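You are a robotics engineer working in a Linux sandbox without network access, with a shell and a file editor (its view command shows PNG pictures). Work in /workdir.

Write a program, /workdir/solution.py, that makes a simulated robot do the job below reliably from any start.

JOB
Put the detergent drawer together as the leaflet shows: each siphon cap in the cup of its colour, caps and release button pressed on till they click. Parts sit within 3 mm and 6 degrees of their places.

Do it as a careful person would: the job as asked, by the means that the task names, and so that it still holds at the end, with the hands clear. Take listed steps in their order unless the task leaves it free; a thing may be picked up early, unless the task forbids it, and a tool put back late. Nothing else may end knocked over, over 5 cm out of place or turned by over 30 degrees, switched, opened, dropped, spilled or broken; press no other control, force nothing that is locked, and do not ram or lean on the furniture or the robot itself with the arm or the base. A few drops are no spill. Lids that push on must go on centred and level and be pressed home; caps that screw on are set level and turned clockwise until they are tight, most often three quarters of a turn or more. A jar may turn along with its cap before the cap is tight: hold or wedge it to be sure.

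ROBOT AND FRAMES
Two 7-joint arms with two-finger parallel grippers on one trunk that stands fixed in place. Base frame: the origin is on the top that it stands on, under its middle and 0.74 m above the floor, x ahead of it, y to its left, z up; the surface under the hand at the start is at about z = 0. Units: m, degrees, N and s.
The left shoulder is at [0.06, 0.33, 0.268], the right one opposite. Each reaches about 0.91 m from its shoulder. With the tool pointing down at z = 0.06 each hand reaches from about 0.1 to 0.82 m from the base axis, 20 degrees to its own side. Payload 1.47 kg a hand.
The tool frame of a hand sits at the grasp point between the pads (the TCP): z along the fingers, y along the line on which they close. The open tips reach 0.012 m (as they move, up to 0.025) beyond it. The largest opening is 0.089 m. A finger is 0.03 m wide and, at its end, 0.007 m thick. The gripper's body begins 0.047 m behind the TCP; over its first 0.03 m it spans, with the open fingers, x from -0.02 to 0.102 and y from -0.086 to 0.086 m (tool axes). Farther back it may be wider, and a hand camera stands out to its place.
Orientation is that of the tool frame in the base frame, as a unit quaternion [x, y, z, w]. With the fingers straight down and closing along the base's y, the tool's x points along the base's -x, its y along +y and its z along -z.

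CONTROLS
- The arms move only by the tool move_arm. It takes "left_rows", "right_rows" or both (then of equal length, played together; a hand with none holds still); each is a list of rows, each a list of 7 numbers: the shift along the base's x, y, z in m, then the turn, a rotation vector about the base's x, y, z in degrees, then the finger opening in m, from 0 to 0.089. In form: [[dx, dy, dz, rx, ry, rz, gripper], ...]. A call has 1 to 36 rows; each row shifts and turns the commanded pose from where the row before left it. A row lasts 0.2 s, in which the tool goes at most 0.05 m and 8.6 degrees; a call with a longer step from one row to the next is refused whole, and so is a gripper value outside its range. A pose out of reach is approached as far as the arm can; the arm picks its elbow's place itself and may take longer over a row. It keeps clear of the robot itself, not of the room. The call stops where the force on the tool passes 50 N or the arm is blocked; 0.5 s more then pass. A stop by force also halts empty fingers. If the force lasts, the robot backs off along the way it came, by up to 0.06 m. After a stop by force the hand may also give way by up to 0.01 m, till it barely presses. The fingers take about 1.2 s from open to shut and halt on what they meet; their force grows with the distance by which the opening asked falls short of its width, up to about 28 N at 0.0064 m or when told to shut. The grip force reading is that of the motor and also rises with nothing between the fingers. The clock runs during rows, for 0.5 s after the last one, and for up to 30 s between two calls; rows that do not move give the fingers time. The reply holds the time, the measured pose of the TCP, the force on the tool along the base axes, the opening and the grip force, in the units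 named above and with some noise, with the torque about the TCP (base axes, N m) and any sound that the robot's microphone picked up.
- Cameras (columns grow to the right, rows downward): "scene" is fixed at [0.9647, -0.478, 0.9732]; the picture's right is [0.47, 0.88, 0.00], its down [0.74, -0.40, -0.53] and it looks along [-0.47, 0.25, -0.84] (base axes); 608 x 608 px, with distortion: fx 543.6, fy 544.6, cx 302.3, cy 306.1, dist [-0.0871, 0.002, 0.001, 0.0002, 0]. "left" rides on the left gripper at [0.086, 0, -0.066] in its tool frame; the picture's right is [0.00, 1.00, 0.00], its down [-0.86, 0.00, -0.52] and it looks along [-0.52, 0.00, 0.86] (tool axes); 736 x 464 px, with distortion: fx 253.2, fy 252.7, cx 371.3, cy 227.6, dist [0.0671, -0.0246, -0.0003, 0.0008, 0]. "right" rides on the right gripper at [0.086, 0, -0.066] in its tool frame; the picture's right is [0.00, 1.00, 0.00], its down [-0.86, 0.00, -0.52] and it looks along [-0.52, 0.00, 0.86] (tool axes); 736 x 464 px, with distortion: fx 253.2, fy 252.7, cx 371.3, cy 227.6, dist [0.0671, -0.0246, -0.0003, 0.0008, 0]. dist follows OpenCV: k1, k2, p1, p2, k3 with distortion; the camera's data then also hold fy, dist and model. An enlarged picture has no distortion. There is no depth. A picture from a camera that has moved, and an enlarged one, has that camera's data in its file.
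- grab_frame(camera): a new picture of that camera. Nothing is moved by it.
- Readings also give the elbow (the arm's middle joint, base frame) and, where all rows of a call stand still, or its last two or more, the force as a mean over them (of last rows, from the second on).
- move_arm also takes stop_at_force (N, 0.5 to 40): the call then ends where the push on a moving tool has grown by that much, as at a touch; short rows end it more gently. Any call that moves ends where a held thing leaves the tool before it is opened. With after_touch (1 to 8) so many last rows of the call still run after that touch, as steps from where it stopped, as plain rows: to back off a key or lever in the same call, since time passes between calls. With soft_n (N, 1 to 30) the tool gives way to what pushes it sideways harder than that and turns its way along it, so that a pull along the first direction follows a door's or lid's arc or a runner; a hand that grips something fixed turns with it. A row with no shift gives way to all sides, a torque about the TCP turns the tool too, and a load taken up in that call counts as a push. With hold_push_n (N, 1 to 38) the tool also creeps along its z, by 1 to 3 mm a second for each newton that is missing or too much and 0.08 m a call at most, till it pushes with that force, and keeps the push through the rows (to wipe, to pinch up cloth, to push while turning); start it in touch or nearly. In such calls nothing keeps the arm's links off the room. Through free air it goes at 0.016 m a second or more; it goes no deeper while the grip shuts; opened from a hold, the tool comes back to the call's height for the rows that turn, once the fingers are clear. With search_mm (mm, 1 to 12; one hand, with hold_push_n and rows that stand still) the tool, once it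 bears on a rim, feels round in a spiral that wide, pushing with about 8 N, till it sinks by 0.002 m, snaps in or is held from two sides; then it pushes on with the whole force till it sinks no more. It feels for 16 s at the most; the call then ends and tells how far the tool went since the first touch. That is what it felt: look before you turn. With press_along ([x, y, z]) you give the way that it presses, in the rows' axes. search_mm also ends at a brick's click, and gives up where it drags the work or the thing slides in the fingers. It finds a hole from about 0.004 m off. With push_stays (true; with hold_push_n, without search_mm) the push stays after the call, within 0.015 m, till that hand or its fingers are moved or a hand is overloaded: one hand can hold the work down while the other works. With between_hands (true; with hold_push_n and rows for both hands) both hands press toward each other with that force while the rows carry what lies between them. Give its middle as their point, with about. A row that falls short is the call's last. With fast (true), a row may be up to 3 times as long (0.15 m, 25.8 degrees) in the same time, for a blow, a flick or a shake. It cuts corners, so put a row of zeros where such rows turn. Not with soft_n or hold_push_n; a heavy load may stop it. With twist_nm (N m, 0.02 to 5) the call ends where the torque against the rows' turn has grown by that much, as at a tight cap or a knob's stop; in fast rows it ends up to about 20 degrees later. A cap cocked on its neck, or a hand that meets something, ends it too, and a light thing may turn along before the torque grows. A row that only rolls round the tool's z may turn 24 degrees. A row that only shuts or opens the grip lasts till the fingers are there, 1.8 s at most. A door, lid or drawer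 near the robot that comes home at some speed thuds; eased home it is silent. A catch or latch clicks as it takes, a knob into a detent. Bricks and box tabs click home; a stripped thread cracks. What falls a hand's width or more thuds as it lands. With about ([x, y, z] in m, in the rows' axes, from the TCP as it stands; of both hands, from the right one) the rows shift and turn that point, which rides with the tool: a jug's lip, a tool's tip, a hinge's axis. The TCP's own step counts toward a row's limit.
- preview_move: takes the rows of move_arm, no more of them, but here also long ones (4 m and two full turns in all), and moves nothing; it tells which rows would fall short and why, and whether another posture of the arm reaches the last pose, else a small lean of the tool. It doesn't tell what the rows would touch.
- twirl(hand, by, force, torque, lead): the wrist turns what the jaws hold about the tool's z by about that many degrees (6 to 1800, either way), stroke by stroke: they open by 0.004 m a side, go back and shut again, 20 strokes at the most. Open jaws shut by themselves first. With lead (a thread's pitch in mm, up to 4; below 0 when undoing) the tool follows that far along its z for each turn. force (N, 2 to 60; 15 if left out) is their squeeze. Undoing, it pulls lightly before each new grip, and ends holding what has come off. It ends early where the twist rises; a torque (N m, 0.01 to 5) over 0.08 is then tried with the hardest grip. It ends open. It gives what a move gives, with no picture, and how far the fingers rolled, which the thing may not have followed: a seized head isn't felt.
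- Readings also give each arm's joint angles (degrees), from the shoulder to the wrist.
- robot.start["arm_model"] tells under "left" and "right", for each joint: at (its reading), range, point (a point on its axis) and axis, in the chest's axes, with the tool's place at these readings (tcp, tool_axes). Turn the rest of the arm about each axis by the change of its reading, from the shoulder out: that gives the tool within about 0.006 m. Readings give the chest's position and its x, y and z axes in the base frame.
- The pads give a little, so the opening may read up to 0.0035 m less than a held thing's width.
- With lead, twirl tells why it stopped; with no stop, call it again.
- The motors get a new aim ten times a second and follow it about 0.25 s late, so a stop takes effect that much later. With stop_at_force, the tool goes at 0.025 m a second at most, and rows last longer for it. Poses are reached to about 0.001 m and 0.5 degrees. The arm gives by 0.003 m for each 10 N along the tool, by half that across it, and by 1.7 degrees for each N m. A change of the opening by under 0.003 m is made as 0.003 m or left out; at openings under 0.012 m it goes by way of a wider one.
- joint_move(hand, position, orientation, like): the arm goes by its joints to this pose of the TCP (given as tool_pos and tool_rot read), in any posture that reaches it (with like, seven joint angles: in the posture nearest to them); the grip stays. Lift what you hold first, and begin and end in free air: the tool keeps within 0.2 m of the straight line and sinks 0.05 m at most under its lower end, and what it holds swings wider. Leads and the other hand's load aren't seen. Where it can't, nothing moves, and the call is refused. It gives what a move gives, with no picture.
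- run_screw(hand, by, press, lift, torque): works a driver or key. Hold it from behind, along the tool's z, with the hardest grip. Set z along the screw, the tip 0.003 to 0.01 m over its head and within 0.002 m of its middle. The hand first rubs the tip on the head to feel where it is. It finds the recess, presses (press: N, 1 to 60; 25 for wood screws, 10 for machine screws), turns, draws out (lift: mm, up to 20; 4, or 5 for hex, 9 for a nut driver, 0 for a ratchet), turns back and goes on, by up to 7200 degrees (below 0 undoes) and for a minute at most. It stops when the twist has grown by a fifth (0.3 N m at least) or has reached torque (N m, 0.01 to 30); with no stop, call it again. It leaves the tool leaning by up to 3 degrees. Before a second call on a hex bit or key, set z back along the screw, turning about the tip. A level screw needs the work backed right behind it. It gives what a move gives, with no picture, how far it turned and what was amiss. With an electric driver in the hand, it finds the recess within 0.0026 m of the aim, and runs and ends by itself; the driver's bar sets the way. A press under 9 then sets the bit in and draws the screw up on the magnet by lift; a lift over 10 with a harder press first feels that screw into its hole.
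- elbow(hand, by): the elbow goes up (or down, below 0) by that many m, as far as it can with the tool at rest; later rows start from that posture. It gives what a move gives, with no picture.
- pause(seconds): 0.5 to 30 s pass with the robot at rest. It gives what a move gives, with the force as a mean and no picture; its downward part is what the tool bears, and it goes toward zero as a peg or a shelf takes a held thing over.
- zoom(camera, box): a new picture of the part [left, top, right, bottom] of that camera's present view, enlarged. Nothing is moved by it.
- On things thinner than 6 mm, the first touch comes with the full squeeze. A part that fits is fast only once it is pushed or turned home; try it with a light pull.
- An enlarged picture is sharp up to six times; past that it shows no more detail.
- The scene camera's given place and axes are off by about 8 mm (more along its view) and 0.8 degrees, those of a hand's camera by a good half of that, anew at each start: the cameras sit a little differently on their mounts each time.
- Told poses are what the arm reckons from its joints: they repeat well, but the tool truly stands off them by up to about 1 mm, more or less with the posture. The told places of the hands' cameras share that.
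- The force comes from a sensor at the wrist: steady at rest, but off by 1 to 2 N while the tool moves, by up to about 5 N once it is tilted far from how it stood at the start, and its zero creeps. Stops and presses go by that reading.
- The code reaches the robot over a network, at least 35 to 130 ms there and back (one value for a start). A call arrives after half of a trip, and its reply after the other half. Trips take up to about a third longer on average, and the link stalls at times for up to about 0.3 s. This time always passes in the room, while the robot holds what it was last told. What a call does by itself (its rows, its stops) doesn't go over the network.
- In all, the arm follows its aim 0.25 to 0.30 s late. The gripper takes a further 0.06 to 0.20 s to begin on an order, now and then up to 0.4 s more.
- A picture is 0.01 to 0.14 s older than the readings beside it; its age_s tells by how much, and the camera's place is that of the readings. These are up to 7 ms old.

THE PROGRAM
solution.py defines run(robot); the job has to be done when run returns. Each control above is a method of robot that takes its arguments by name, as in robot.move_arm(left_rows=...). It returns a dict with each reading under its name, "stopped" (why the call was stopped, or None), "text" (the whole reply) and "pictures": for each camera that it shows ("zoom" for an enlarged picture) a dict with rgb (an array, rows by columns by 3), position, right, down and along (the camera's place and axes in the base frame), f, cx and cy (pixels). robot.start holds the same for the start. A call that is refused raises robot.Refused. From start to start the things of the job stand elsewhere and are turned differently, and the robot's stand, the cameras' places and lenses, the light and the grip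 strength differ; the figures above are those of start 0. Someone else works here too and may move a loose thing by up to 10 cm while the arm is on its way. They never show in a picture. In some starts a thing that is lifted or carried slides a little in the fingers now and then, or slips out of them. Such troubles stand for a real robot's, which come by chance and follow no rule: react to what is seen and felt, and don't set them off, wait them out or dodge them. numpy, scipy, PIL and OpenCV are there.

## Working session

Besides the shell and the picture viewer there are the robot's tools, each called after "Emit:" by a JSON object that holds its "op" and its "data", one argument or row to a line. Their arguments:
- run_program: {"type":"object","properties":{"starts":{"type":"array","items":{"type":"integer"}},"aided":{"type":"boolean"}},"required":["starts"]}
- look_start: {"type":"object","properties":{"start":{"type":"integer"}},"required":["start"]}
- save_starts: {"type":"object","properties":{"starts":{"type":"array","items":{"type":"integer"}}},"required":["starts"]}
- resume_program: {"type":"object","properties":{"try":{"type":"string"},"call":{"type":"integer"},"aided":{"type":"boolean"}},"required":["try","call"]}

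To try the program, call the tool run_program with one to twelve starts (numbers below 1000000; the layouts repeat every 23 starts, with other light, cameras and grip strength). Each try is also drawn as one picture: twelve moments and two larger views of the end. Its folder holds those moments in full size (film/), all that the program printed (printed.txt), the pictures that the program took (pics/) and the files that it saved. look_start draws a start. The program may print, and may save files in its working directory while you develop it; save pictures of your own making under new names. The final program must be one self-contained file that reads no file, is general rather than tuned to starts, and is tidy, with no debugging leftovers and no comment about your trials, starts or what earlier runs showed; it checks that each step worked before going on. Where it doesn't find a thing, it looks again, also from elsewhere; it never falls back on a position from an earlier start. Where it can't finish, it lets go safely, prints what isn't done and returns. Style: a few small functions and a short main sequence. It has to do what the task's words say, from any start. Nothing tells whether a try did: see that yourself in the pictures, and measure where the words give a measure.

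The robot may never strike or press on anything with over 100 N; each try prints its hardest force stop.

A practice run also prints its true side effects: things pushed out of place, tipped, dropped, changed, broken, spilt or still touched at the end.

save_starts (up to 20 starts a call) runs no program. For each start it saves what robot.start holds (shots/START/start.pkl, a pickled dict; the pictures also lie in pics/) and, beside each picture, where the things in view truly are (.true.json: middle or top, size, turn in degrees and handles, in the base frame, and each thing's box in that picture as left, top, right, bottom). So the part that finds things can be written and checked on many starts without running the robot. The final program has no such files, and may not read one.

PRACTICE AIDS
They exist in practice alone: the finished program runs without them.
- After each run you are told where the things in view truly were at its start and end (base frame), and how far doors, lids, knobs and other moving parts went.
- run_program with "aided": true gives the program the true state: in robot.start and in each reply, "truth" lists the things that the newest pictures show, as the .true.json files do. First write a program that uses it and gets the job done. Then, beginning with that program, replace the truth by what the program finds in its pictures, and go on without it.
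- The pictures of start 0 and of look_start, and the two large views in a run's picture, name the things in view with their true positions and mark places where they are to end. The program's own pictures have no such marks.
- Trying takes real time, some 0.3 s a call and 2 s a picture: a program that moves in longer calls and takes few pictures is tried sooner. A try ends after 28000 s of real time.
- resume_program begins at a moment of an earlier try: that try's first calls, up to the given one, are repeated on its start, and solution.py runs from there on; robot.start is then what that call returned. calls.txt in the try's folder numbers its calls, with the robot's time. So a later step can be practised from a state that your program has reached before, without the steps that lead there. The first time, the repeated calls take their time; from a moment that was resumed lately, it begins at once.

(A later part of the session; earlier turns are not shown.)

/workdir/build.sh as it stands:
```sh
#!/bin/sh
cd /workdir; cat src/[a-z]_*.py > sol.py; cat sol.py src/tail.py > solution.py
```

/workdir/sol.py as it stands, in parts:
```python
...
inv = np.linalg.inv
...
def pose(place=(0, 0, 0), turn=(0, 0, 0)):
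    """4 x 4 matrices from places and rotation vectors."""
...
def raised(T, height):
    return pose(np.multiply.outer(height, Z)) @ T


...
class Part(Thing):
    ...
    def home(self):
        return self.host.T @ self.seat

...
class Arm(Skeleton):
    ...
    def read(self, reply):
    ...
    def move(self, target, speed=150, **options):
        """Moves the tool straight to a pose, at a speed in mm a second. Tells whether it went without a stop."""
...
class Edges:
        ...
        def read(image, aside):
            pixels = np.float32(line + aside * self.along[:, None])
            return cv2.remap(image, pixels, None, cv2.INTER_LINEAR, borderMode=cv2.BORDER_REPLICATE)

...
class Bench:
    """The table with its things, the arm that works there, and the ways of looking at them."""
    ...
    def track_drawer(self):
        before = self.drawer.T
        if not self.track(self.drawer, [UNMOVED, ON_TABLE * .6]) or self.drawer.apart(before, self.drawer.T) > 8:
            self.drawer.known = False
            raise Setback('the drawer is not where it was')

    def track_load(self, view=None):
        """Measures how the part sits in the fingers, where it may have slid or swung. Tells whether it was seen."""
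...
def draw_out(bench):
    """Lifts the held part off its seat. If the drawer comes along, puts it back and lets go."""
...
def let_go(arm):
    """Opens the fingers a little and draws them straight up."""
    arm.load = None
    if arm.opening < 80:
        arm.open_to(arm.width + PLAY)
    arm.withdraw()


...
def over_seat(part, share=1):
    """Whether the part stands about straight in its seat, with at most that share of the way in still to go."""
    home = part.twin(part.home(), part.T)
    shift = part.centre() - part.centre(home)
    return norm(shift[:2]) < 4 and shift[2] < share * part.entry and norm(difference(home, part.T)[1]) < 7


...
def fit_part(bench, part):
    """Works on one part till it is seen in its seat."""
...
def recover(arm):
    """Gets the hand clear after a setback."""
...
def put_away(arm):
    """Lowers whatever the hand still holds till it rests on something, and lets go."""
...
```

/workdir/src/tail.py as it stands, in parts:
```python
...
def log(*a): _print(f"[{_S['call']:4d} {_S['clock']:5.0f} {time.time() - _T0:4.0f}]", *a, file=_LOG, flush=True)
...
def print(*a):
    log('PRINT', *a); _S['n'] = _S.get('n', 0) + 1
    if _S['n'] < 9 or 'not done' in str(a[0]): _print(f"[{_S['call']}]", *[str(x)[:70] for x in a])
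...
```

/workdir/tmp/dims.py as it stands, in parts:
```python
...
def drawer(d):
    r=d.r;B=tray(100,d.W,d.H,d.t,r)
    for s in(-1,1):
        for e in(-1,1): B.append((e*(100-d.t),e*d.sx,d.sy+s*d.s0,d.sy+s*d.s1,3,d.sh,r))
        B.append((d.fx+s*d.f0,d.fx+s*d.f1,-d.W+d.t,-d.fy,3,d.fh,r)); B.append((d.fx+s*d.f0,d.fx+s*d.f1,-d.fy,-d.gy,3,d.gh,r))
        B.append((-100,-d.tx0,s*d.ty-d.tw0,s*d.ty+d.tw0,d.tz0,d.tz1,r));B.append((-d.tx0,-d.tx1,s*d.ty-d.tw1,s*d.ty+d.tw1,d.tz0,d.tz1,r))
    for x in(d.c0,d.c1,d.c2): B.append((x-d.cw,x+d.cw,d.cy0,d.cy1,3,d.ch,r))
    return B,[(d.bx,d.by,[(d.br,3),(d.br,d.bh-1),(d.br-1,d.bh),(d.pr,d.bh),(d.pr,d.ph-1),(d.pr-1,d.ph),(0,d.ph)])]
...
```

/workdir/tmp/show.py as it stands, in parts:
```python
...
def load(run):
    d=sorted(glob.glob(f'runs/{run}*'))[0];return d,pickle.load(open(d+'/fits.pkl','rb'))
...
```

```bash
cd /workdir && ls shots | head -30 && cat > tmp/resume.py <<'EOF'
def _resume(robot):
    S = pickle.load(open('/workdir/runs/032_start240/state_446.pkl', 'rb')); st = S['bench']
    now = robot.start
    robot.start = dict(now); robot.start['pictures'] = pickle.load(open('/workdir/shots/0/start.pkl', 'rb'))['pictures']
    b = Bench(robot)
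    if st['side'] != b.arm.side: b.arm, b.idle = b.idle, b.arm
    vars(b).update(st['bench']); vars(b.arm).update(st['arm']); vars(b.idle).update(st['idle']); P = {t.name: t for t in b.things}
    for n, (v, r) in st['things'].items(): vars(P[n]).update(v); P[n].riders = [P[x] for x in r]
    _S['drawer'] = b.drawer
    arm, front = b.arm, P['front']
    arm.read(now); b.idle.read(now)
    arm.opening = 0
    b.track_drawer()
    front.T = raised(front.home(), 11); front.known = True
    arm.load, arm.held, arm.grip = front, 11.5, inv(arm.T) @ front.T
    b.track_load()
    log('over_seat', over_seat(front, .5), over_seat(front))
    mode = open('/workdir/tmp/mode.txt').read().strip()
    try:
        if mode == 'A': let_go(arm)
        else: draw_out(b)
    except Setback as e:
        print('setback', e); recover(arm)
    try: fit_part(b, front)
    except Setback as e: print('not done', e)
    put_away(arm)
EOF
echo B > tmp/mode.txt; ./build.sh
```

```text
0
1
10
11
12
14
15
16
17
18
19
2
20
21
22
23
24
25
29
3
33
36
4
43
46
5
59
6
7
8
```

Emit:
{"op": "resume_program", "data": {
  "try": "runs/032_start240",
  "call": 476,
  "aided": true
}}

```text
start 240: the program ran to its end; ended at 741 s after 4 calls; force stops 0; side effects: drawer front is still touched; picture: runs/033_start240/film.png
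truly, at the start (base frame, m): detergent drawer middle [0.361, -0.361, 0.023], turned 138.0 degrees; drawer divider middle [0.554, -0.51, 0.036], turned -44.0 degrees; liquid flap middle [0.523, -0.542, 0.035], turned 46.0 degrees; softener cup middle [0.23, -0.446, 0.016], turned -73.0 degrees; bleach cup middle [0.555, -0.668, 0.016], turned -127.0 degrees; cup cover middle [0.188, -0.15, 0.009], turned 48.0 degrees; drawer front middle [0.052, -0.07, 0.029], turned -44.0 degrees; blue siphon cap middle [0.507, -0.39, 0.008], turned 50.0 degrees; green siphon cap middle [0.291, -0.535, 0.008], turned -38.0 degrees; release button middle [0.333, -0.163, 0.009], turned -163.0 degrees; leaflet middle [0.549, -0.142, 0.133], turned -35.0 degrees
truly, at the end (base frame, m): detergent drawer middle [0.367, -0.361, 0.023], turned 139.0 degrees; drawer divider middle [0.364, -0.359, 0.032], turned -41.0 degrees; liquid flap middle [0.353, -0.311, 0.031], turned 139.0 degrees; softener cup middle [0.381, -0.413, 0.02], turned 138.0 degrees; bleach cup middle [0.327, -0.365, 0.02], turned 139.0 degrees; cup cover middle [0.358, -0.394, 0.045], turned 139.0 degrees; drawer front middle [0.451, -0.433, 0.08], turned 139.0 degrees; blue siphon cap middle [0.399, -0.429, 0.03], turned 22.0 degrees; green siphon cap middle [0.317, -0.357, 0.03], turned -98.0 degrees; release button middle [0.287, -0.332, 0.039], turned -59.0 degrees; slotted block middle [0.538, -0.526, 0.01], turned -44.0 degrees; leaflet middle [0.549, -0.142, 0.133], turned -35.0 degrees
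 exec(open('/workdir/tmp/resume.py').read(), globals()); _resume(_Proxy(robot))
                                                                                                         ~~~~~~~^^^^^^^^^^^^^^^
  File "<string>", line 24, in _resume
  File "solution.py", line 2106, in g
    out = f(*a, **k)
  File "solution.py", line 2076, in fit_part
    try: _fp(bench, part)
         ~~~^^^^^^^^^^^^^
  File "solution.py", line 1945, in fit_part
    direct = planner.direct[number] < planner.onward[number] + .5
             ~~~~~~~~~~~~~~^^^^^^^^
TypeError: 'NoneType' object is not subscriptable

clock 741.4 calls 4 pics 3 cpu 5 wall 1963
```

```bash
cd /workdir && W=220 tmp/lg 033_start240 | head -40; cat src/e_plan.py
```

```text
[1 0 1948] fit drawer q0.69 e730 c[364.5 -361.2 21.9] yaw138.8 z[0.0, 0.0, 1.0] d[2. 0.4 0.] r[-0.3 -0. -0.2] ERR[-3.5 -0.2 -1.1] yaw139.0 tilt0
[1 0 1949] fit drawer q0.69 e734 c[365.5 -361.4 22.2] yaw138.8 z[0.0, 0.0, 1.0] d[3. 0.2 0.3] r[-0.2 -0. -0.2] ERR[-2.5 -0.4 -0.8] yaw139.0 tilt0
[2 0 1952] fit front q0.89 e129 c[448.5 -433.2 38.4] yaw138.9 z[0.02, 0.01, 1.0] d[1.2 0.4 -0.7] r[-0.3 0.6 0.1] ERR[-2.5 -0.2 -1.6] yaw139.0 tilt2
[2 0 1952] fit front q0.83 e123 c[448.1 -433.8 37.1] yaw138.9 z[0.01, 0.0, 1.0] d[0.8 -0.2 2.] r[0.1 0.2 0.1] ERR[-2.9 -0.8 -2.9] yaw139.0 tilt2
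[2 0 1953] fit front q0.81 e113 c[448.1 -433.7 37.3] yaw138.9 z[0.01, -0.0, 1.0] d[0.9 -0.1 -1.9] r[0.1 0.2 0.1] ERR[-2.9 -0.7 -2.7] yaw139.0 tilt2
[2 0 1953] fit front q0.83 e120 c[448.2 -433.6 37.3] yaw138.9 z[0.01, -0.0, 1.0] d[1. 0. -1.8] r[0.3 0.1 0.1] ERR[-2.8 -0.6 -2.7] yaw139.0 tilt2
[2 0 1953] over_seat True True
[2 0 1953] DRAW_OUT
[3 741 1958] mv r n7 d[0. 0. 39.7] o0.0 -> p [494.1 -383.2 117.1] F [-0.1 0.1 -0.9] w11.5 g28.2 
[4 741 1960] fit drawer q0.77 e1242 c[364.3 -361.6 22.3] yaw138.7 z[0.0, 0.0, 1.0] d[-0.2 -0.4 0.5] r[0. -0.1 -0.1] ERR[-2.7 -0.6 -0.7] yaw139.0 tilt0
[4 741 1961] fit drawer q0.76 e1209 c[364.2 -361.6 22.2] yaw138.6 z[0.0, 0.0, 1.0] d[-0.3 -0.4 0.4] r[0. -0. -0.1] ERR[-2.8 -0.6 -0.8] yaw139.0 tilt0
[4 741 1961] FIT_PART front
[4 741 1963] Traceback (most recent call last):
 File "solution.py", line 2122, in run
 if os.path.exists('/workdir/tmp/resume.py'): exec(open('/workdir/tmp/resume.py').read(), globals()); _resume(_Proxy(robot))
 ~~~~~~~^^^^^^^^^^^^^^^
 File "<string>", line 24, in _resume
 File "solution.py", line 2106, in g
 out = f(*a, **k)
 File "solution.py", line 2076, in fit_part
 try: _fp(bench, part)
 ~~~^^^^^^^^^^^^^
 File "solution.py", line 1945, in fit_part
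 direct = planner.direct[number] < planner.onward[number] + .5
 ~~~~~~~~~~~~~~^^^^^^^^
TypeError: 'NoneType' object is not subscriptable



# ---------------------------------------------------------------- planning

PLAY = 8
Grasp = namedtuple('Grasp', 'tool width cost')
Stand = namedtuple('Stand', 'first last down_cost up_cost')


def grasps_of(part):
    """The ways to hold a part: the tool's poses in the part's frame, the widths, and costs for a poor hold."""
    found, least_area = [], 36 if len(part.twins) > 2 else 9
    for axis, box, extra in part.handles:
        middle, half = as_boxes([box])[0]
        width, face = 2 * half[axis], np.where(np.arange(3) == axis, 0, half)
        patch = np.unique(np.array(list(itertools.product(np.linspace(-.93, .93, 14), repeat=3))) * face, axis=0)
        upright = pose(turn=[-90 * Z, 0 * Z, 90 * X][axis]) @ spins(180)[:, None] @ spins(15, Y)
        turns, depth, aside = (np.array(column) for column in zip(*itertools.product(
            upright.reshape(-1, 4, 4), range(3, 19, 2), range(-12, 13, 6))))
        tip = fingertip(width)
        tools = turns @ pose(np.c_[aside, 0 * depth, depth - tip - abs(turns[:, :3, 2]) @ face])
        local = carry(inv(tools), patch)
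        on_pad = (abs(local[..., 0]) < 15.5) & (abs(local[..., 2] - tip + 19) < 18.5)
        area = on_pad.mean(1) * 4 * face[face > 0].prod()
        tools = pose(middle) @ tools
        free = box_gap(hand_boxes(width, min(89, width + PLAY)), tools, part.boxes) > .25
        off_middle = abs(aside) / 40 + norm((middle - part.middle)[:2]) / 50
        cost = extra + 12 / np.sqrt(area + .1) + 90 / depth ** 2 + off_middle
        found += [Grasp(tools[k], width, cost[k]) for k in np.flatnonzero(free & (area > least_area))]
    return Grasp(*map(np.array, zip(*found)))


class Planner:
    """Weighs the ways to bring one part to its seat. All costs are infinite for what cannot be done."""

    def __init__(self, bench, part):
        self.bench, self.part, self.grasps = bench, part, grasps_of(part)
        self.twins = part.twins[::15] if len(part.twins) > 2 else part.twins
        self.arm, self.regrasp, self.daring, self.roomy = bench.arm, 3, False, False
        self.onward = self.direct = self.stand_cost = self.next_stand = None
        self.stands, self.used = [self.stand(np.array([rest]), 0) for rest in part.stands], []

    def stand(self, poses, risk):
        """A way to put the part down, given by its poses from being let go till it lies still."""
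        every = np.arange(len(self.grasps.cost))
        down, up = (self.by_width(self.lean_cost, T @ self.grasps.tool, every) for T in poses[[0, -1]])
        for T in poses[1:4]:
            live = np.flatnonzero(np.isfinite(down))
            down[live] += self.by_width(self.touch_cost, inv(T) @ poses[0] @ self.grasps.tool[live], live)
        return Stand(*pose(-self.part.centre(poses[-1]) * [1, 1, 0]) @ poses[[0, -1]], down + risk, up)

    def dare(self):
        """From now on the part may also be balanced on an edge, or toppled."""
        if not self.daring:
            self.stands += [self.stand(poses, 4 if (poses[0] == poses[-1]).all() else 8) for poses in self.part.falls()]
        self.daring = True

    def lean_cost(self, tools, boxes):
        """The cost of the tool's lean, on a bare table."""
        lean = np.degrees(np.arccos(np.clip(-tools[:, 2, 2], -1, 1)))
        height = lowest(tools, boxes)
        cost = (lean / 45) ** 2 + lean / 60 + (9 * tools[:, 2, 1]) ** 2 + 4 * (height < .6)
        return np.where((lean < 52) & (height > -1.2), cost, np.inf)

    def crowd_cost(self, tools, boxes):
        """The cost of coming near the other things."""
        gap = np.full(len(tools), 50.)
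        for other in self.bench.others(self.part):
            local = inv(other.T) @ tools
            near = np.flatnonzero(box_gap(boxes, local, other.outer) < 12) if norm(local[:, :3, 3]).min() < 350 else []
            if len(near):
                gap[near] = np.minimum(gap[near], box_gap(boxes, local[near], other.boxes))
        return np.where(gap > .8, 1 / np.maximum(gap, .8), np.inf)

    def touch_cost(self, local, boxes):
        """Infinite for the tool poses in the part's frame at which the hand meets the part."""
        return np.where(box_gap(boxes, local, self.part.boxes) > 0, 0, np.inf)

    def overhang_cost(self, tools, which):
        """Infinite for the grasps where the part itself is in the way of the hand coming straight down."""
        into_part = self.grasps.tool[which] @ inv(tools)
        return sum(self.by_width(self.touch_cost, into_part @ raised(tools, height), which) for height in (9, 20, 35))

    def place_cost(self, tools, boxes):
        cost = self.lean_cost(tools, boxes)
        live = np.isfinite(cost)
        if live.any():
            cost[live] += self.crowd_cost(tools[live], boxes)
        return cost

    def by_width(self, cost_of, tools, which):
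        """A cost for the tool poses of the grasps numbered in which, each with the hand opened for that grasp."""
        cost, widths = np.empty(len(tools)), self.grasps.width[which]
        for width in np.unique(widths):
            cost[widths == width] = cost_of(tools[widths == width], hand_boxes(width, min(89, width + PLAY)))
        return cost

    def reach(self, tools, boxes, under=45):
        return self.bench.arm.reach(tools, boxes, HEADROOM + under - tools[:, 2, 3].clip(max=HEADROOM + under - 1))

    def reach_cost(self, tools, boxes):
        """The cost of the arm's posture; nearly equal poses are worked out only once."""
        keys = np.round(tools[:, :3].reshape(len(tools), -1) / ([.1, .1, .1, 25] * 3))
        _, first, back = np.unique(keys, axis=0, return_index=True, return_inverse=True)
        return self.reach(tools[first], boxes)[1][back.ravel()]

    def release_heights(self, tools, boxes):
        """For tool poses that seat the part: how high over them the fingers have room to let go, and the cost."""
        heights = np.arange(0, self.part.drop + 1, 3)
        cost = np.array([self.place_cost(raised(tools, height), boxes) + height / 8 for height in heights])
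        return heights[cost.argmin(0)], cost.min(0) + 2 * self.lean_cost(raised(tools, 50), boxes)

    def pairs(self, T, cost):
        """The tool poses of the grasps with a finite cost, for all twins of the part's pose T; and their numbers."""
        which = np.flatnonzero(np.isfinite(cost))
        return (T @ self.twins[:, None] @ self.grasps.tool[which]).reshape(-1, 4, 4), np.tile(which, len(self.twins))

    def seating_cost(self):
        """What it costs to seat the part directly with each grasp."""
        grasps, part = self.grasps, self.part
        steep = -grasps.tool[:, 2, 2] > (.99 if part.stands[0][2, 2] > .99 else .7)
        tools, which = self.pairs(part.home(), np.where(steep, 0, np.inf))
        cost = self.by_width(lambda *args: self.release_heights(*args)[1], tools, which)
        live = np.isfinite(cost)
        if live.any():
            cost[live] += self.by_width(self.reach_cost, raised(tools[live], -3), which[live])
        direct = np.full(len(grasps.cost), np.inf)
        np.minimum.at(direct, which, cost)
        return direct

    def look_ahead(self):
        """Works out what it costs to seat the part from each grasp on, directly or by way of set-downs."""
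        if self.bench.arm is self.arm:
            self.direct = self.seating_cost()
        _, _, down, up = map(np.array, zip(*self.stands))
        self.onward = self.direct
        for _ in range(4):
            self.stand_cost = (up + self.grasps.cost + self.onward).min(1)
            self.onward = np.minimum(self.direct, (down + self.stand_cost[:, None]).min(0) + self.regrasp)
        self.next_stand = (down + self.stand_cost[:, None]).argmin(0)

    def best_pick(self, T):
        """The best grasp on the part at pose T: its cost to the end, its number and the tool's pose.

        roomy then tells whether the hand would have room for any grasp, within reach or not.
        """
        tools, which = self.pairs(T, self.onward)
        cost = self.by_width(self.lean_cost, tools, which) + (self.grasps.cost + self.onward)[which]
        best, self.roomy = (np.inf, None, None), False
        order = np.argsort(cost)[:np.isfinite(cost).sum()]
        for chunk in (order[k:k + 150] for k in range(0, len(order), 150)):
            if cost[chunk[0]] + 1 > best[0]:
                break
            total = cost[chunk] + self.by_width(self.crowd_cost, tools[chunk], which[chunk])
            total += self.overhang_cost(tools[chunk], which[chunk])
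            chunk, total = chunk[np.isfinite(total)], total[np.isfinite(total)]
            if len(chunk):
                self.roomy = True
                total += self.by_width(self.reach_cost, tools[chunk], which[chunk])
                if total.min() < best[0]:
                    best = total.min(), which[chunk[total.argmin()]], tools[chunk[total.argmin()]]
        return best

    def held(self):
        """The number of the grasp that is most like the present hold."""
        arm = self.bench.arm
        shift, turn = difference(self.grasps.tool, inv(arm.grip))
        return (norm(shift) / 2 + norm(turn) + abs(self.grasps.width - arm.width)).argmin()

    def shun(self, number, cost):
        """Makes a grasp that has failed, and those turned like it, dearer."""
        turns = self.grasps.tool[:, :3, :3]
        self.grasps.cost[(turns * turns[number]).sum((1, 2)) > 2.99] += cost

    def best_seating(self):
        """For the part as it is held: the posture over the seat and the height at which to let go, or None."""
        arm, part = self.bench.arm, self.part
        tools = part.home() @ self.twins @ inv(arm.grip)
        boxes = hand_boxes(arm.width, arm.width + PLAY)
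        heights, cost = self.release_heights(tools, boxes)
        postures, reach_cost = arm.reach(raised(tools, heights), arm.boxes())
        best = (cost + reach_cost).argmin()
        return (postures[best], heights[best]) if np.isfinite(cost + reach_cost)[best] else None

    def best_press(self):
        """The pose of the shut hand that bears on the seated part from above, and the posture over it; or None."""
        part, boxes = self.part, hand_boxes(0, 0)
        on_top = np.array([Z] if part.clicks else [Z, Z + .7 * Y, Z - .7 * Y])
        tops = (part.boxes[:, 0] + part.boxes[:, 1] * on_top[:, None]).reshape(-1, 3)
        local = (pose(tops + fingertip(0) * Z)[:, None] @ spins(30) @ DOWN).reshape(-1, 4, 4)
        tools = part.twin(part.home(), part.T) @ local
        cost = self.crowd_cost(tools, boxes) + norm(local[:, :2, 3] - part.middle[:2]) / 20 - local[:, 2, 3] / 20
        live = np.flatnonzero(np.isfinite(cost) & (box_gap(boxes, raised(local, 2), part.boxes) > 1.5))
        postures, reach_cost = self.reach(tools[live], boxes) if len(live) else (None, [np.inf])
        best = (cost[live] + reach_cost).argmin() if len(live) else 0
        return (tools[live[best]], postures[best]) if np.isfinite(reach_cost[best]) else None

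    def free_spots(self, shunned):
        """A few roomy places on the table that lie well within the arm's reach."""
        bench = self.bench
        spots = np.array(list(itertools.product(range(0, 800, 25), range(-800, 800, 25), [0])), float)
        spots = spots[bench.inside(spots) > self.part.radius + 100]
        solids = [(other.T, other.outer) for other in bench.others(self.part)] + bench.arm.room
        room = np.min([ball_gap(carry(inv(T), spots[:, None] + 15 * Z), 0, boxes) for T, boxes in solids], 0)
        room = np.minimum(room, norm(spots) - 100)
        stretch = np.maximum(0, abs(norm(spots - bench.arm.base) - 400) - 80)
        score = np.minimum(room, self.part.radius + 80) - stretch / 2
        score -= norm(spots - self.part.centre()) / 25 + sum(50 * (norm(spots - spot) < 60) for spot in shunned)
        for _ in range(8):
            best = score.argmax()
            yield spots[best]
            score[norm(spots - spots[best]) < 60] = -np.inf

    def best_set_down(self):
        """For the part as it is held: the posture over a good place to put it, and its first and last pose there."""
        arm, index = self.bench.arm, self.next_stand[self.held()]
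        self.regrasp += 2
        self.look_ahead()
        best, good = (np.inf, None), min(self.stand_cost[index], 99) + 3
        for rank, spot in enumerate(self.free_spots([spot for spot, used in self.used if used == index])):
            firsts, lasts = (pose(spot) @ spins(30) @ T for T in self.stands[index][:2])
            tools = firsts @ inv(arm.grip)
            boxes = np.vstack([hand_boxes(arm.width, min(89, arm.width + PLAY)), arm.boxes()[-1:]])
            postures, cost = arm.reach(tools, boxes)
            cost += 5 * self.crowd_cost(tools, boxes + [0 * Z, [4, 4, 0]]) + rank / 5
            for k in np.argsort(cost)[:np.isfinite(cost).sum()]:
                total = cost[k] + min(self.best_pick(lasts[k])[0], 99)
                if total < best[0]:
                    best = total, postures[k], firsts[k], lasts[k]
                good += .15
                if best[0] < good:
                    break
            if best[0] < good:
                break
        if best[1] is None:
            self.dare()
            self.look_ahead()
            raise Setback('no place to put it down')
        self.used.append((self.part.centre(best[3]) * [1, 1, 0], index))
        return best[1:]
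```

```bash
cd /workdir && echo A > tmp/mode.txt
```

```text
(no output)
```

Emit:
{"op": "resume_program", "data": {
  "try": "runs/032_start240",
  "call": 476,
  "aided": true
}}

```text
start 240: the program ran to its end; ended at 744 s after 7 calls; force stops 0; side effects: none; picture: runs/034_start240/film.png
truly, at the start (base frame, m): detergent drawer middle [0.361, -0.361, 0.023], turned 138.0 degrees; drawer divider middle [0.554, -0.51, 0.036], turned -44.0 degrees; liquid flap middle [0.523, -0.542, 0.035], turned 46.0 degrees; softener cup middle [0.23, -0.446, 0.016], turned -73.0 degrees; bleach cup middle [0.555, -0.668, 0.016], turned -127.0 degrees; cup cover middle [0.188, -0.15, 0.009], turned 48.0 degrees; drawer front middle [0.052, -0.07, 0.029], turned -44.0 degrees; blue siphon cap middle [0.507, -0.39, 0.008], turned 50.0 degrees; green siphon cap middle [0.291, -0.535, 0.008], turned -38.0 degrees; release button middle [0.333, -0.163, 0.009], turned -163.0 degrees; leaflet middle [0.549, -0.142, 0.133], turned -35.0 degrees
truly, at the end (base frame, m): detergent drawer middle [0.368, -0.361, 0.023], turned 139.0 degrees; drawer divider middle [0.365, -0.359, 0.032], turned -41.0 degrees; liquid flap middle [0.354, -0.311, 0.031], turned 139.0 degrees; softener cup middle [0.382, -0.413, 0.02], turned 139.0 degrees; bleach cup middle [0.328, -0.366, 0.02], turned 139.0 degrees; cup cover middle [0.359, -0.394, 0.045], turned 139.0 degrees; drawer front middle [0.451, -0.434, 0.03], turned 139.0 degrees; blue siphon cap middle [0.4, -0.429, 0.03], turned 23.0 degrees; green siphon cap middle [0.318, -0.357, 0.03], turned -98.0 degrees; release button middle [0.287, -0.332, 0.039], turned -58.0 degrees; slotted block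 middle [0.538, -0.526, 0.01], turned -44.0 degrees; leaflet middle [0.549, -0.142, 0.133], turned -35.0 degrees
clock 743.2 calls 7 pics 4 cpu 2 wall 24
```

```bash
cd /workdir && W=220 tmp/lg 034_start240 | head -40
```

```text
[1 0 6] fit drawer q0.70 e769 c[364.6 -361.2 21.9] yaw138.8 z[0.0, 0.0, 1.0] d[2. 0.4 0.] r[-0.3 -0. -0.2] ERR[-3.4 -0.2 -1.1] yaw139.0 tilt0
[1 0 7] fit drawer q0.67 e671 c[365.5 -361.4 22.2] yaw138.8 z[0.0, 0.0, 1.0] d[2.9 0.2 0.3] r[-0.2 -0. -0.2] ERR[-2.5 -0.4 -0.8] yaw139.0 tilt0
[2 0 10] fit front q0.88 e133 c[448.5 -433.1 38.5] yaw138.8 z[0.01, 0.0, 1.0] d[1.3 0.5 -0.6] r[-0.1 0.5 0.1] ERR[-2.5 -0.1 -1.5] yaw139.0 tilt2
[2 0 10] fit front q0.87 e137 c[448.1 -433.7 37.1] yaw138.9 z[0.0, -0.0, 1.0] d[0.9 -0. 2.] r[0.4 -0. 0.1] ERR[-2.9 -0.7 -2.9] yaw139.0 tilt2
[2 0 10] fit front q0.87 e134 c[448.2 -433.6 37.2] yaw138.9 z[0.0, -0.01, 1.0] d[1. 0. -1.9] r[0.5 -0.1 0.1] ERR[-2.8 -0.6 -2.8] yaw139.0 tilt2
[2 0 10] fit front q0.75 e107 c[447.6 -433.6 32.3] yaw138.2 z[0.09, 0.04, 1.0] d[0.4 0.1 -6.8] r[-2.1 4.8 -0.5] ERR[-3.4 -0.6 -7.7] yaw139.0 tilt2
[2 0 10] over_seat True True
[3 740 14] mv r n1 d[0. 0. 0.] o19.5 -> p [494.1 -383.5 77.4] F [-0.3 0.1 0.] w19.6 g0.1 
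[4 741 16] mv r n3 d[0. 0. 39.4] o19.5 -> p [493.6 -383.7 116.9] F [-0.2 0.2 0.] w19.6 g0.0 
[5 743 19] mv r n1 d[0. 0. 0.] o89.0 -> p [493.7 -383.7 116.8] F [-0.2 0.1 -0.1] w88.8 g0.0 
[5 743 19] FIT_PART front
[5 743 20] LOOK_AT_SEAT front
[6 743 22] fit drawer q0.78 e1384 c[365.7 -361. 22.2] yaw139.0 z[0.0, 0.0, 1.0] d[1.2 0.2 0.3] r[-0. -0.1 0.2] ERR[-2.3 -0. -0.8] yaw139.0 tilt0
[6 743 22] fit drawer q0.78 e1392 c[365.7 -361. 22.2] yaw139.0 z[0.0, 0.0, 1.0] d[1.2 0.2 0.3] r[-0. -0.1 0.2] ERR[-2.3 -0. -0.8] yaw139.0 tilt0
[7 743 24] fit front q0.87 e395 c[448.6 -433.7 28.8] yaw139.1 z[0.01, -0.0, 1.0] d[-0.1 -0.7 0.2] r[0.2 0.4 0.1] ERR[-2.4 0.3 -1.2] yaw139.0 tilt1
[7 743 24] fit front q0.82 e325 c[448.5 -433.3 29.2] yaw139.0 z[0.02, -0.01, 1.0] d[-0.1 -0.2 -9.3] r[1. 0.3 0.1] ERR[-2.5 0.7 -0.8] yaw139.0 tilt1
[7 743 24] fit front q0.82 e320 c[448.4 -433.3 29.1] yaw139.0 z[0.02, -0.01, 1.0] d[-0.1 -0.3 -9.4] r[1. 0.4 0.1] ERR[-2.6 0.7 -0.9] yaw139.0 tilt1
[7 743 24] -> True 1.0 [-0.3 0.6 0.2]
[7 743 24] RECOVER
```

```bash
cd /workdir && echo C > tmp/mode.txt && python3 - <<'EOF'
s=open('tmp/resume.py').read()
s=s.replace("        else: draw_out(b)\n","        else:\n            arm.move(pose(arm.T[:3,3]) @ pose(turn=2.5*b.drawer.T[:3,0]) @ pose(-arm.T[:3,3]) @ arm.T); arm.move(raised(arm.T,-8),6,stop_at_force=4); draw_out(b)\n            log('came out'); return\n")
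open('tmp/resume.py','w').write(s)
EOF
```

```text
(no output)
```

Emit:
{"op": "resume_program", "data": {
  "try": "runs/032_start240",
  "call": 476,
  "aided": true
}}

```text
start 240: the program ran to its end; ended at 775 s after 18 calls; force stops 0; side effects: none; picture: runs/035_start240/film.png
truly, at the start (base frame, m): detergent drawer middle [0.361, -0.361, 0.023], turned 138.0 degrees; drawer divider middle [0.554, -0.51, 0.036], turned -44.0 degrees; liquid flap middle [0.523, -0.542, 0.035], turned 46.0 degrees; softener cup middle [0.23, -0.446, 0.016], turned -73.0 degrees; bleach cup middle [0.555, -0.668, 0.016], turned -127.0 degrees; cup cover middle [0.188, -0.15, 0.009], turned 48.0 degrees; drawer front middle [0.052, -0.07, 0.029], turned -44.0 degrees; blue siphon cap middle [0.507, -0.39, 0.008], turned 50.0 degrees; green siphon cap middle [0.291, -0.535, 0.008], turned -38.0 degrees; release button middle [0.333, -0.163, 0.009], turned -163.0 degrees; leaflet middle [0.549, -0.142, 0.133], turned -35.0 degrees
truly, at the end (base frame, m): detergent drawer middle [0.367, -0.362, 0.023], turned 139.0 degrees; drawer divider middle [0.365, -0.36, 0.032], turned -41.0 degrees; liquid flap middle [0.354, -0.312, 0.031], turned 139.0 degrees; softener cup middle [0.382, -0.414, 0.02], turned 139.0 degrees; bleach cup middle [0.328, -0.367, 0.02], turned 139.0 degrees; cup cover middle [0.359, -0.395, 0.045], turned 139.0 degrees; drawer front middle [0.451, -0.435, 0.03], turned 139.0 degrees; blue siphon cap middle [0.4, -0.43, 0.03], turned 23.0 degrees; green siphon cap middle [0.318, -0.358, 0.03], turned -97.0 degrees; release button middle [0.287, -0.334, 0.039], turned -58.0 degrees; slotted block middle [0.538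, -0.526, 0.01], turned -44.0 degrees; leaflet middle [0.549, -0.142, 0.133], turned -35.0 degrees
[10] setback it sticks in the drawer
clock 761.9 calls 18 pics 8 cpu 16 wall 119
```

```bash
cd /workdir && W=220 tmp/lg 035_start240 | tail -n +8 | head -40
```

```text
[3 740 15] mv r n1 d[0. 0. 0.] r[-1.9 1.6 0.] o0.0 -> p [493.8 -383.2 77.1] F [-0.3 0.5 -0.9] w11.5 g27.6 
[4 741 20] mv r n7 d[0. 0. -8.] o0.0 saf=4 -> p [494.1 -383.2 77.] F [-0.6 -0.1 0.1] w11.5 g27.9 stopped in row 4 (right hand): force by as much as was asked; the commanded pose now lies on the row's line, as far along a
[4 741 20] DRAW_OUT
[5 743 30] mv r n7 d[0. 0. 37.1] o0.0 -> p [494.2 -383.7 114.2] F [-0.1 0.2 -4.2] w11.5 g28.0 
[6 743 32] fit drawer q0.12 e-1781 c[364.7 -361.3 21.8] yaw138.8 z[0.0, 0.0, 1.0] d[0.1 -0.1 -0.] ERR[-3.3 2.7 -33.2] yaw139.0 tilt4
[6 743 32] fit drawer q0.12 e-1835 c[367.4 -359.8 21.9] yaw140.3 z[0.01, 0.0, 1.0] d[2.9 1.4 0.] r[0. 0. 1.6] ERR[-0.6 4.2 -33.1] yaw139.0 tilt4
[7 747 49] mv r n13 d[-0.3 0.6 -37.2] r[0.4 0.2 -0.1] o0.0 saf=8 -> p [494.5 -383.4 77.2] F [0. -0.7 -1.] w11.5 g27.8 stopped in row 13 (right hand): force by as much as was asked; the commanded pose now lies on the row'
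[8 748 53] mv r n1 d[0. 0. 0.] o19.5 -> p [494. -383.2 77.4] F [-0.2 0.2 -0.2] w19.6 g0.0 
[9 750 56] mv r n3 d[0. 0. 40.1] o19.5 -> p [493.6 -383.3 117.3] F [-0.3 0.2 -0.1] w19.6 g0.1 
[10 752 59] mv r n1 d[0. 0. 0.] o89.0 -> p [493.6 -383.3 117.1] F [-0.2 0.2 -0.3] w88.8 g0.0 
[10 752 59] PRINT setback it sticks in the drawer
[10 752 59] RECOVER
[10 752 59] FIT_PART front
[10 752 60] RUMMAGE front [447.8 -434.2 18.]
[10 752 60] FACE [447.8 -434.2 18.] 155.9 49.0
[11 754 63] joint_move r dq0.5 q[-3 -9 -12 136 -2 53 -58] -> p [449.7 -434. 175.2] F [0. 0.4 0.] w88.8 g0.1 
[12 754 65] FACE [447.8 -434.2 18.] 155.9 169.0
[13 757 71] joint_move r dq0.7 q[15 -9 -13 139 -27 54 -160] -> p [450.4 -379.9 164.9] F [0.1 0.2 0.] w88.8 g0.0 
[14 757 73] FACE [447.8 -434.2 18.] 155.9 289.0
[15 762 82] joint_move r dq3.9 q[-11 -9 -4 136 -1 53 30] -> p [450.1 -434. 174.5] F [-0.2 0. 0.] w88.8 g0.1 
[16 762 85] fit drawer q0.70 e1072 c[364.9 -361.8 22.3] yaw139.1 z[0.0, 0.0, 1.0] d[0.3 -0.6 0.4] r[0.1 0. 0.3] ERR[-2.1 0.2 -0.7] yaw139.0 tilt0
[16 762 85] fit drawer q0.69 e1018 c[364.7 -362.1 22.2] yaw139.4 z[0.01, 0.0, 1.0] d[0.1 -0.9 0.3] r[0. 0. 0.6] ERR[-2.3 -0.1 -0.8] yaw139.0 tilt0
[16 762 97] UNEARTH [4, 5, 6] cpu12 front q0.86 e1066 c[448.2 -434.4 28.8] yaw139.3 z[0.02, -0.01, 1.0] ERR[-2.8 0.6 -1.2] yaw139.0 tilt1
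[16 762 97] LOOK_AT_SEAT front
[17 762 116] fit drawer q0.76 e1386 c[365. -362.3 23.] yaw139.2 z[0.01, -0.0, 1.0] d[0.1 -0.4 0.7] r[0.2 0. 0.1] ERR[-2. -0.3 -0.] yaw139.0 tilt0
[17 762 117] fit drawer q0.76 e1387 c[364.9 -362.2 22.8] yaw139.2 z[0.01, -0.0, 1.0] d[0.1 -0.4 0.5] r[0.2 0.1 0.1] ERR[-2.1 -0.2 -0.2] yaw139.0 tilt0
[18 762 119] fit front q0.76 e272 c[447. -433.4 28.9] yaw139.3 z[-0.01, 0.01, 1.0] d[-1.3 0.6 0.1] r[-0.6 -0.8 0.1] ERR[-4. 1.6 -1.1] yaw139.0 tilt1
[18 762 119] fit front q0.71 e231 c[447.3 -433.2 29.1] yaw139.4 z[-0.01, 0.01, 1.0] d[-0.9 1.1 0.3] r[-1.3 -1.2 0.1] ERR[-3.7 1.8 -0.9] yaw139.0 tilt1
[18 762 119] fit front q0.74 e273 c[447.9 -435.9 31.] yaw139.2 z[0.03, -0.04, 1.0] d[-0.3 -1.5 2.2] r[1.4 0.8 -0.1] ERR[-3.1 -0.9 1.] yaw139.0 tilt1
[18 762 119] -> True 2.0 [1.4 0.4 0.1]
[18 762 119] RECOVER
```

```bash
cd /workdir && mv tmp/resume.py tmp/resume_old.py && ./build.sh && mkdir -p src_bak_035 && cp src/* src_bak_035/
```

```text
(no output)
```

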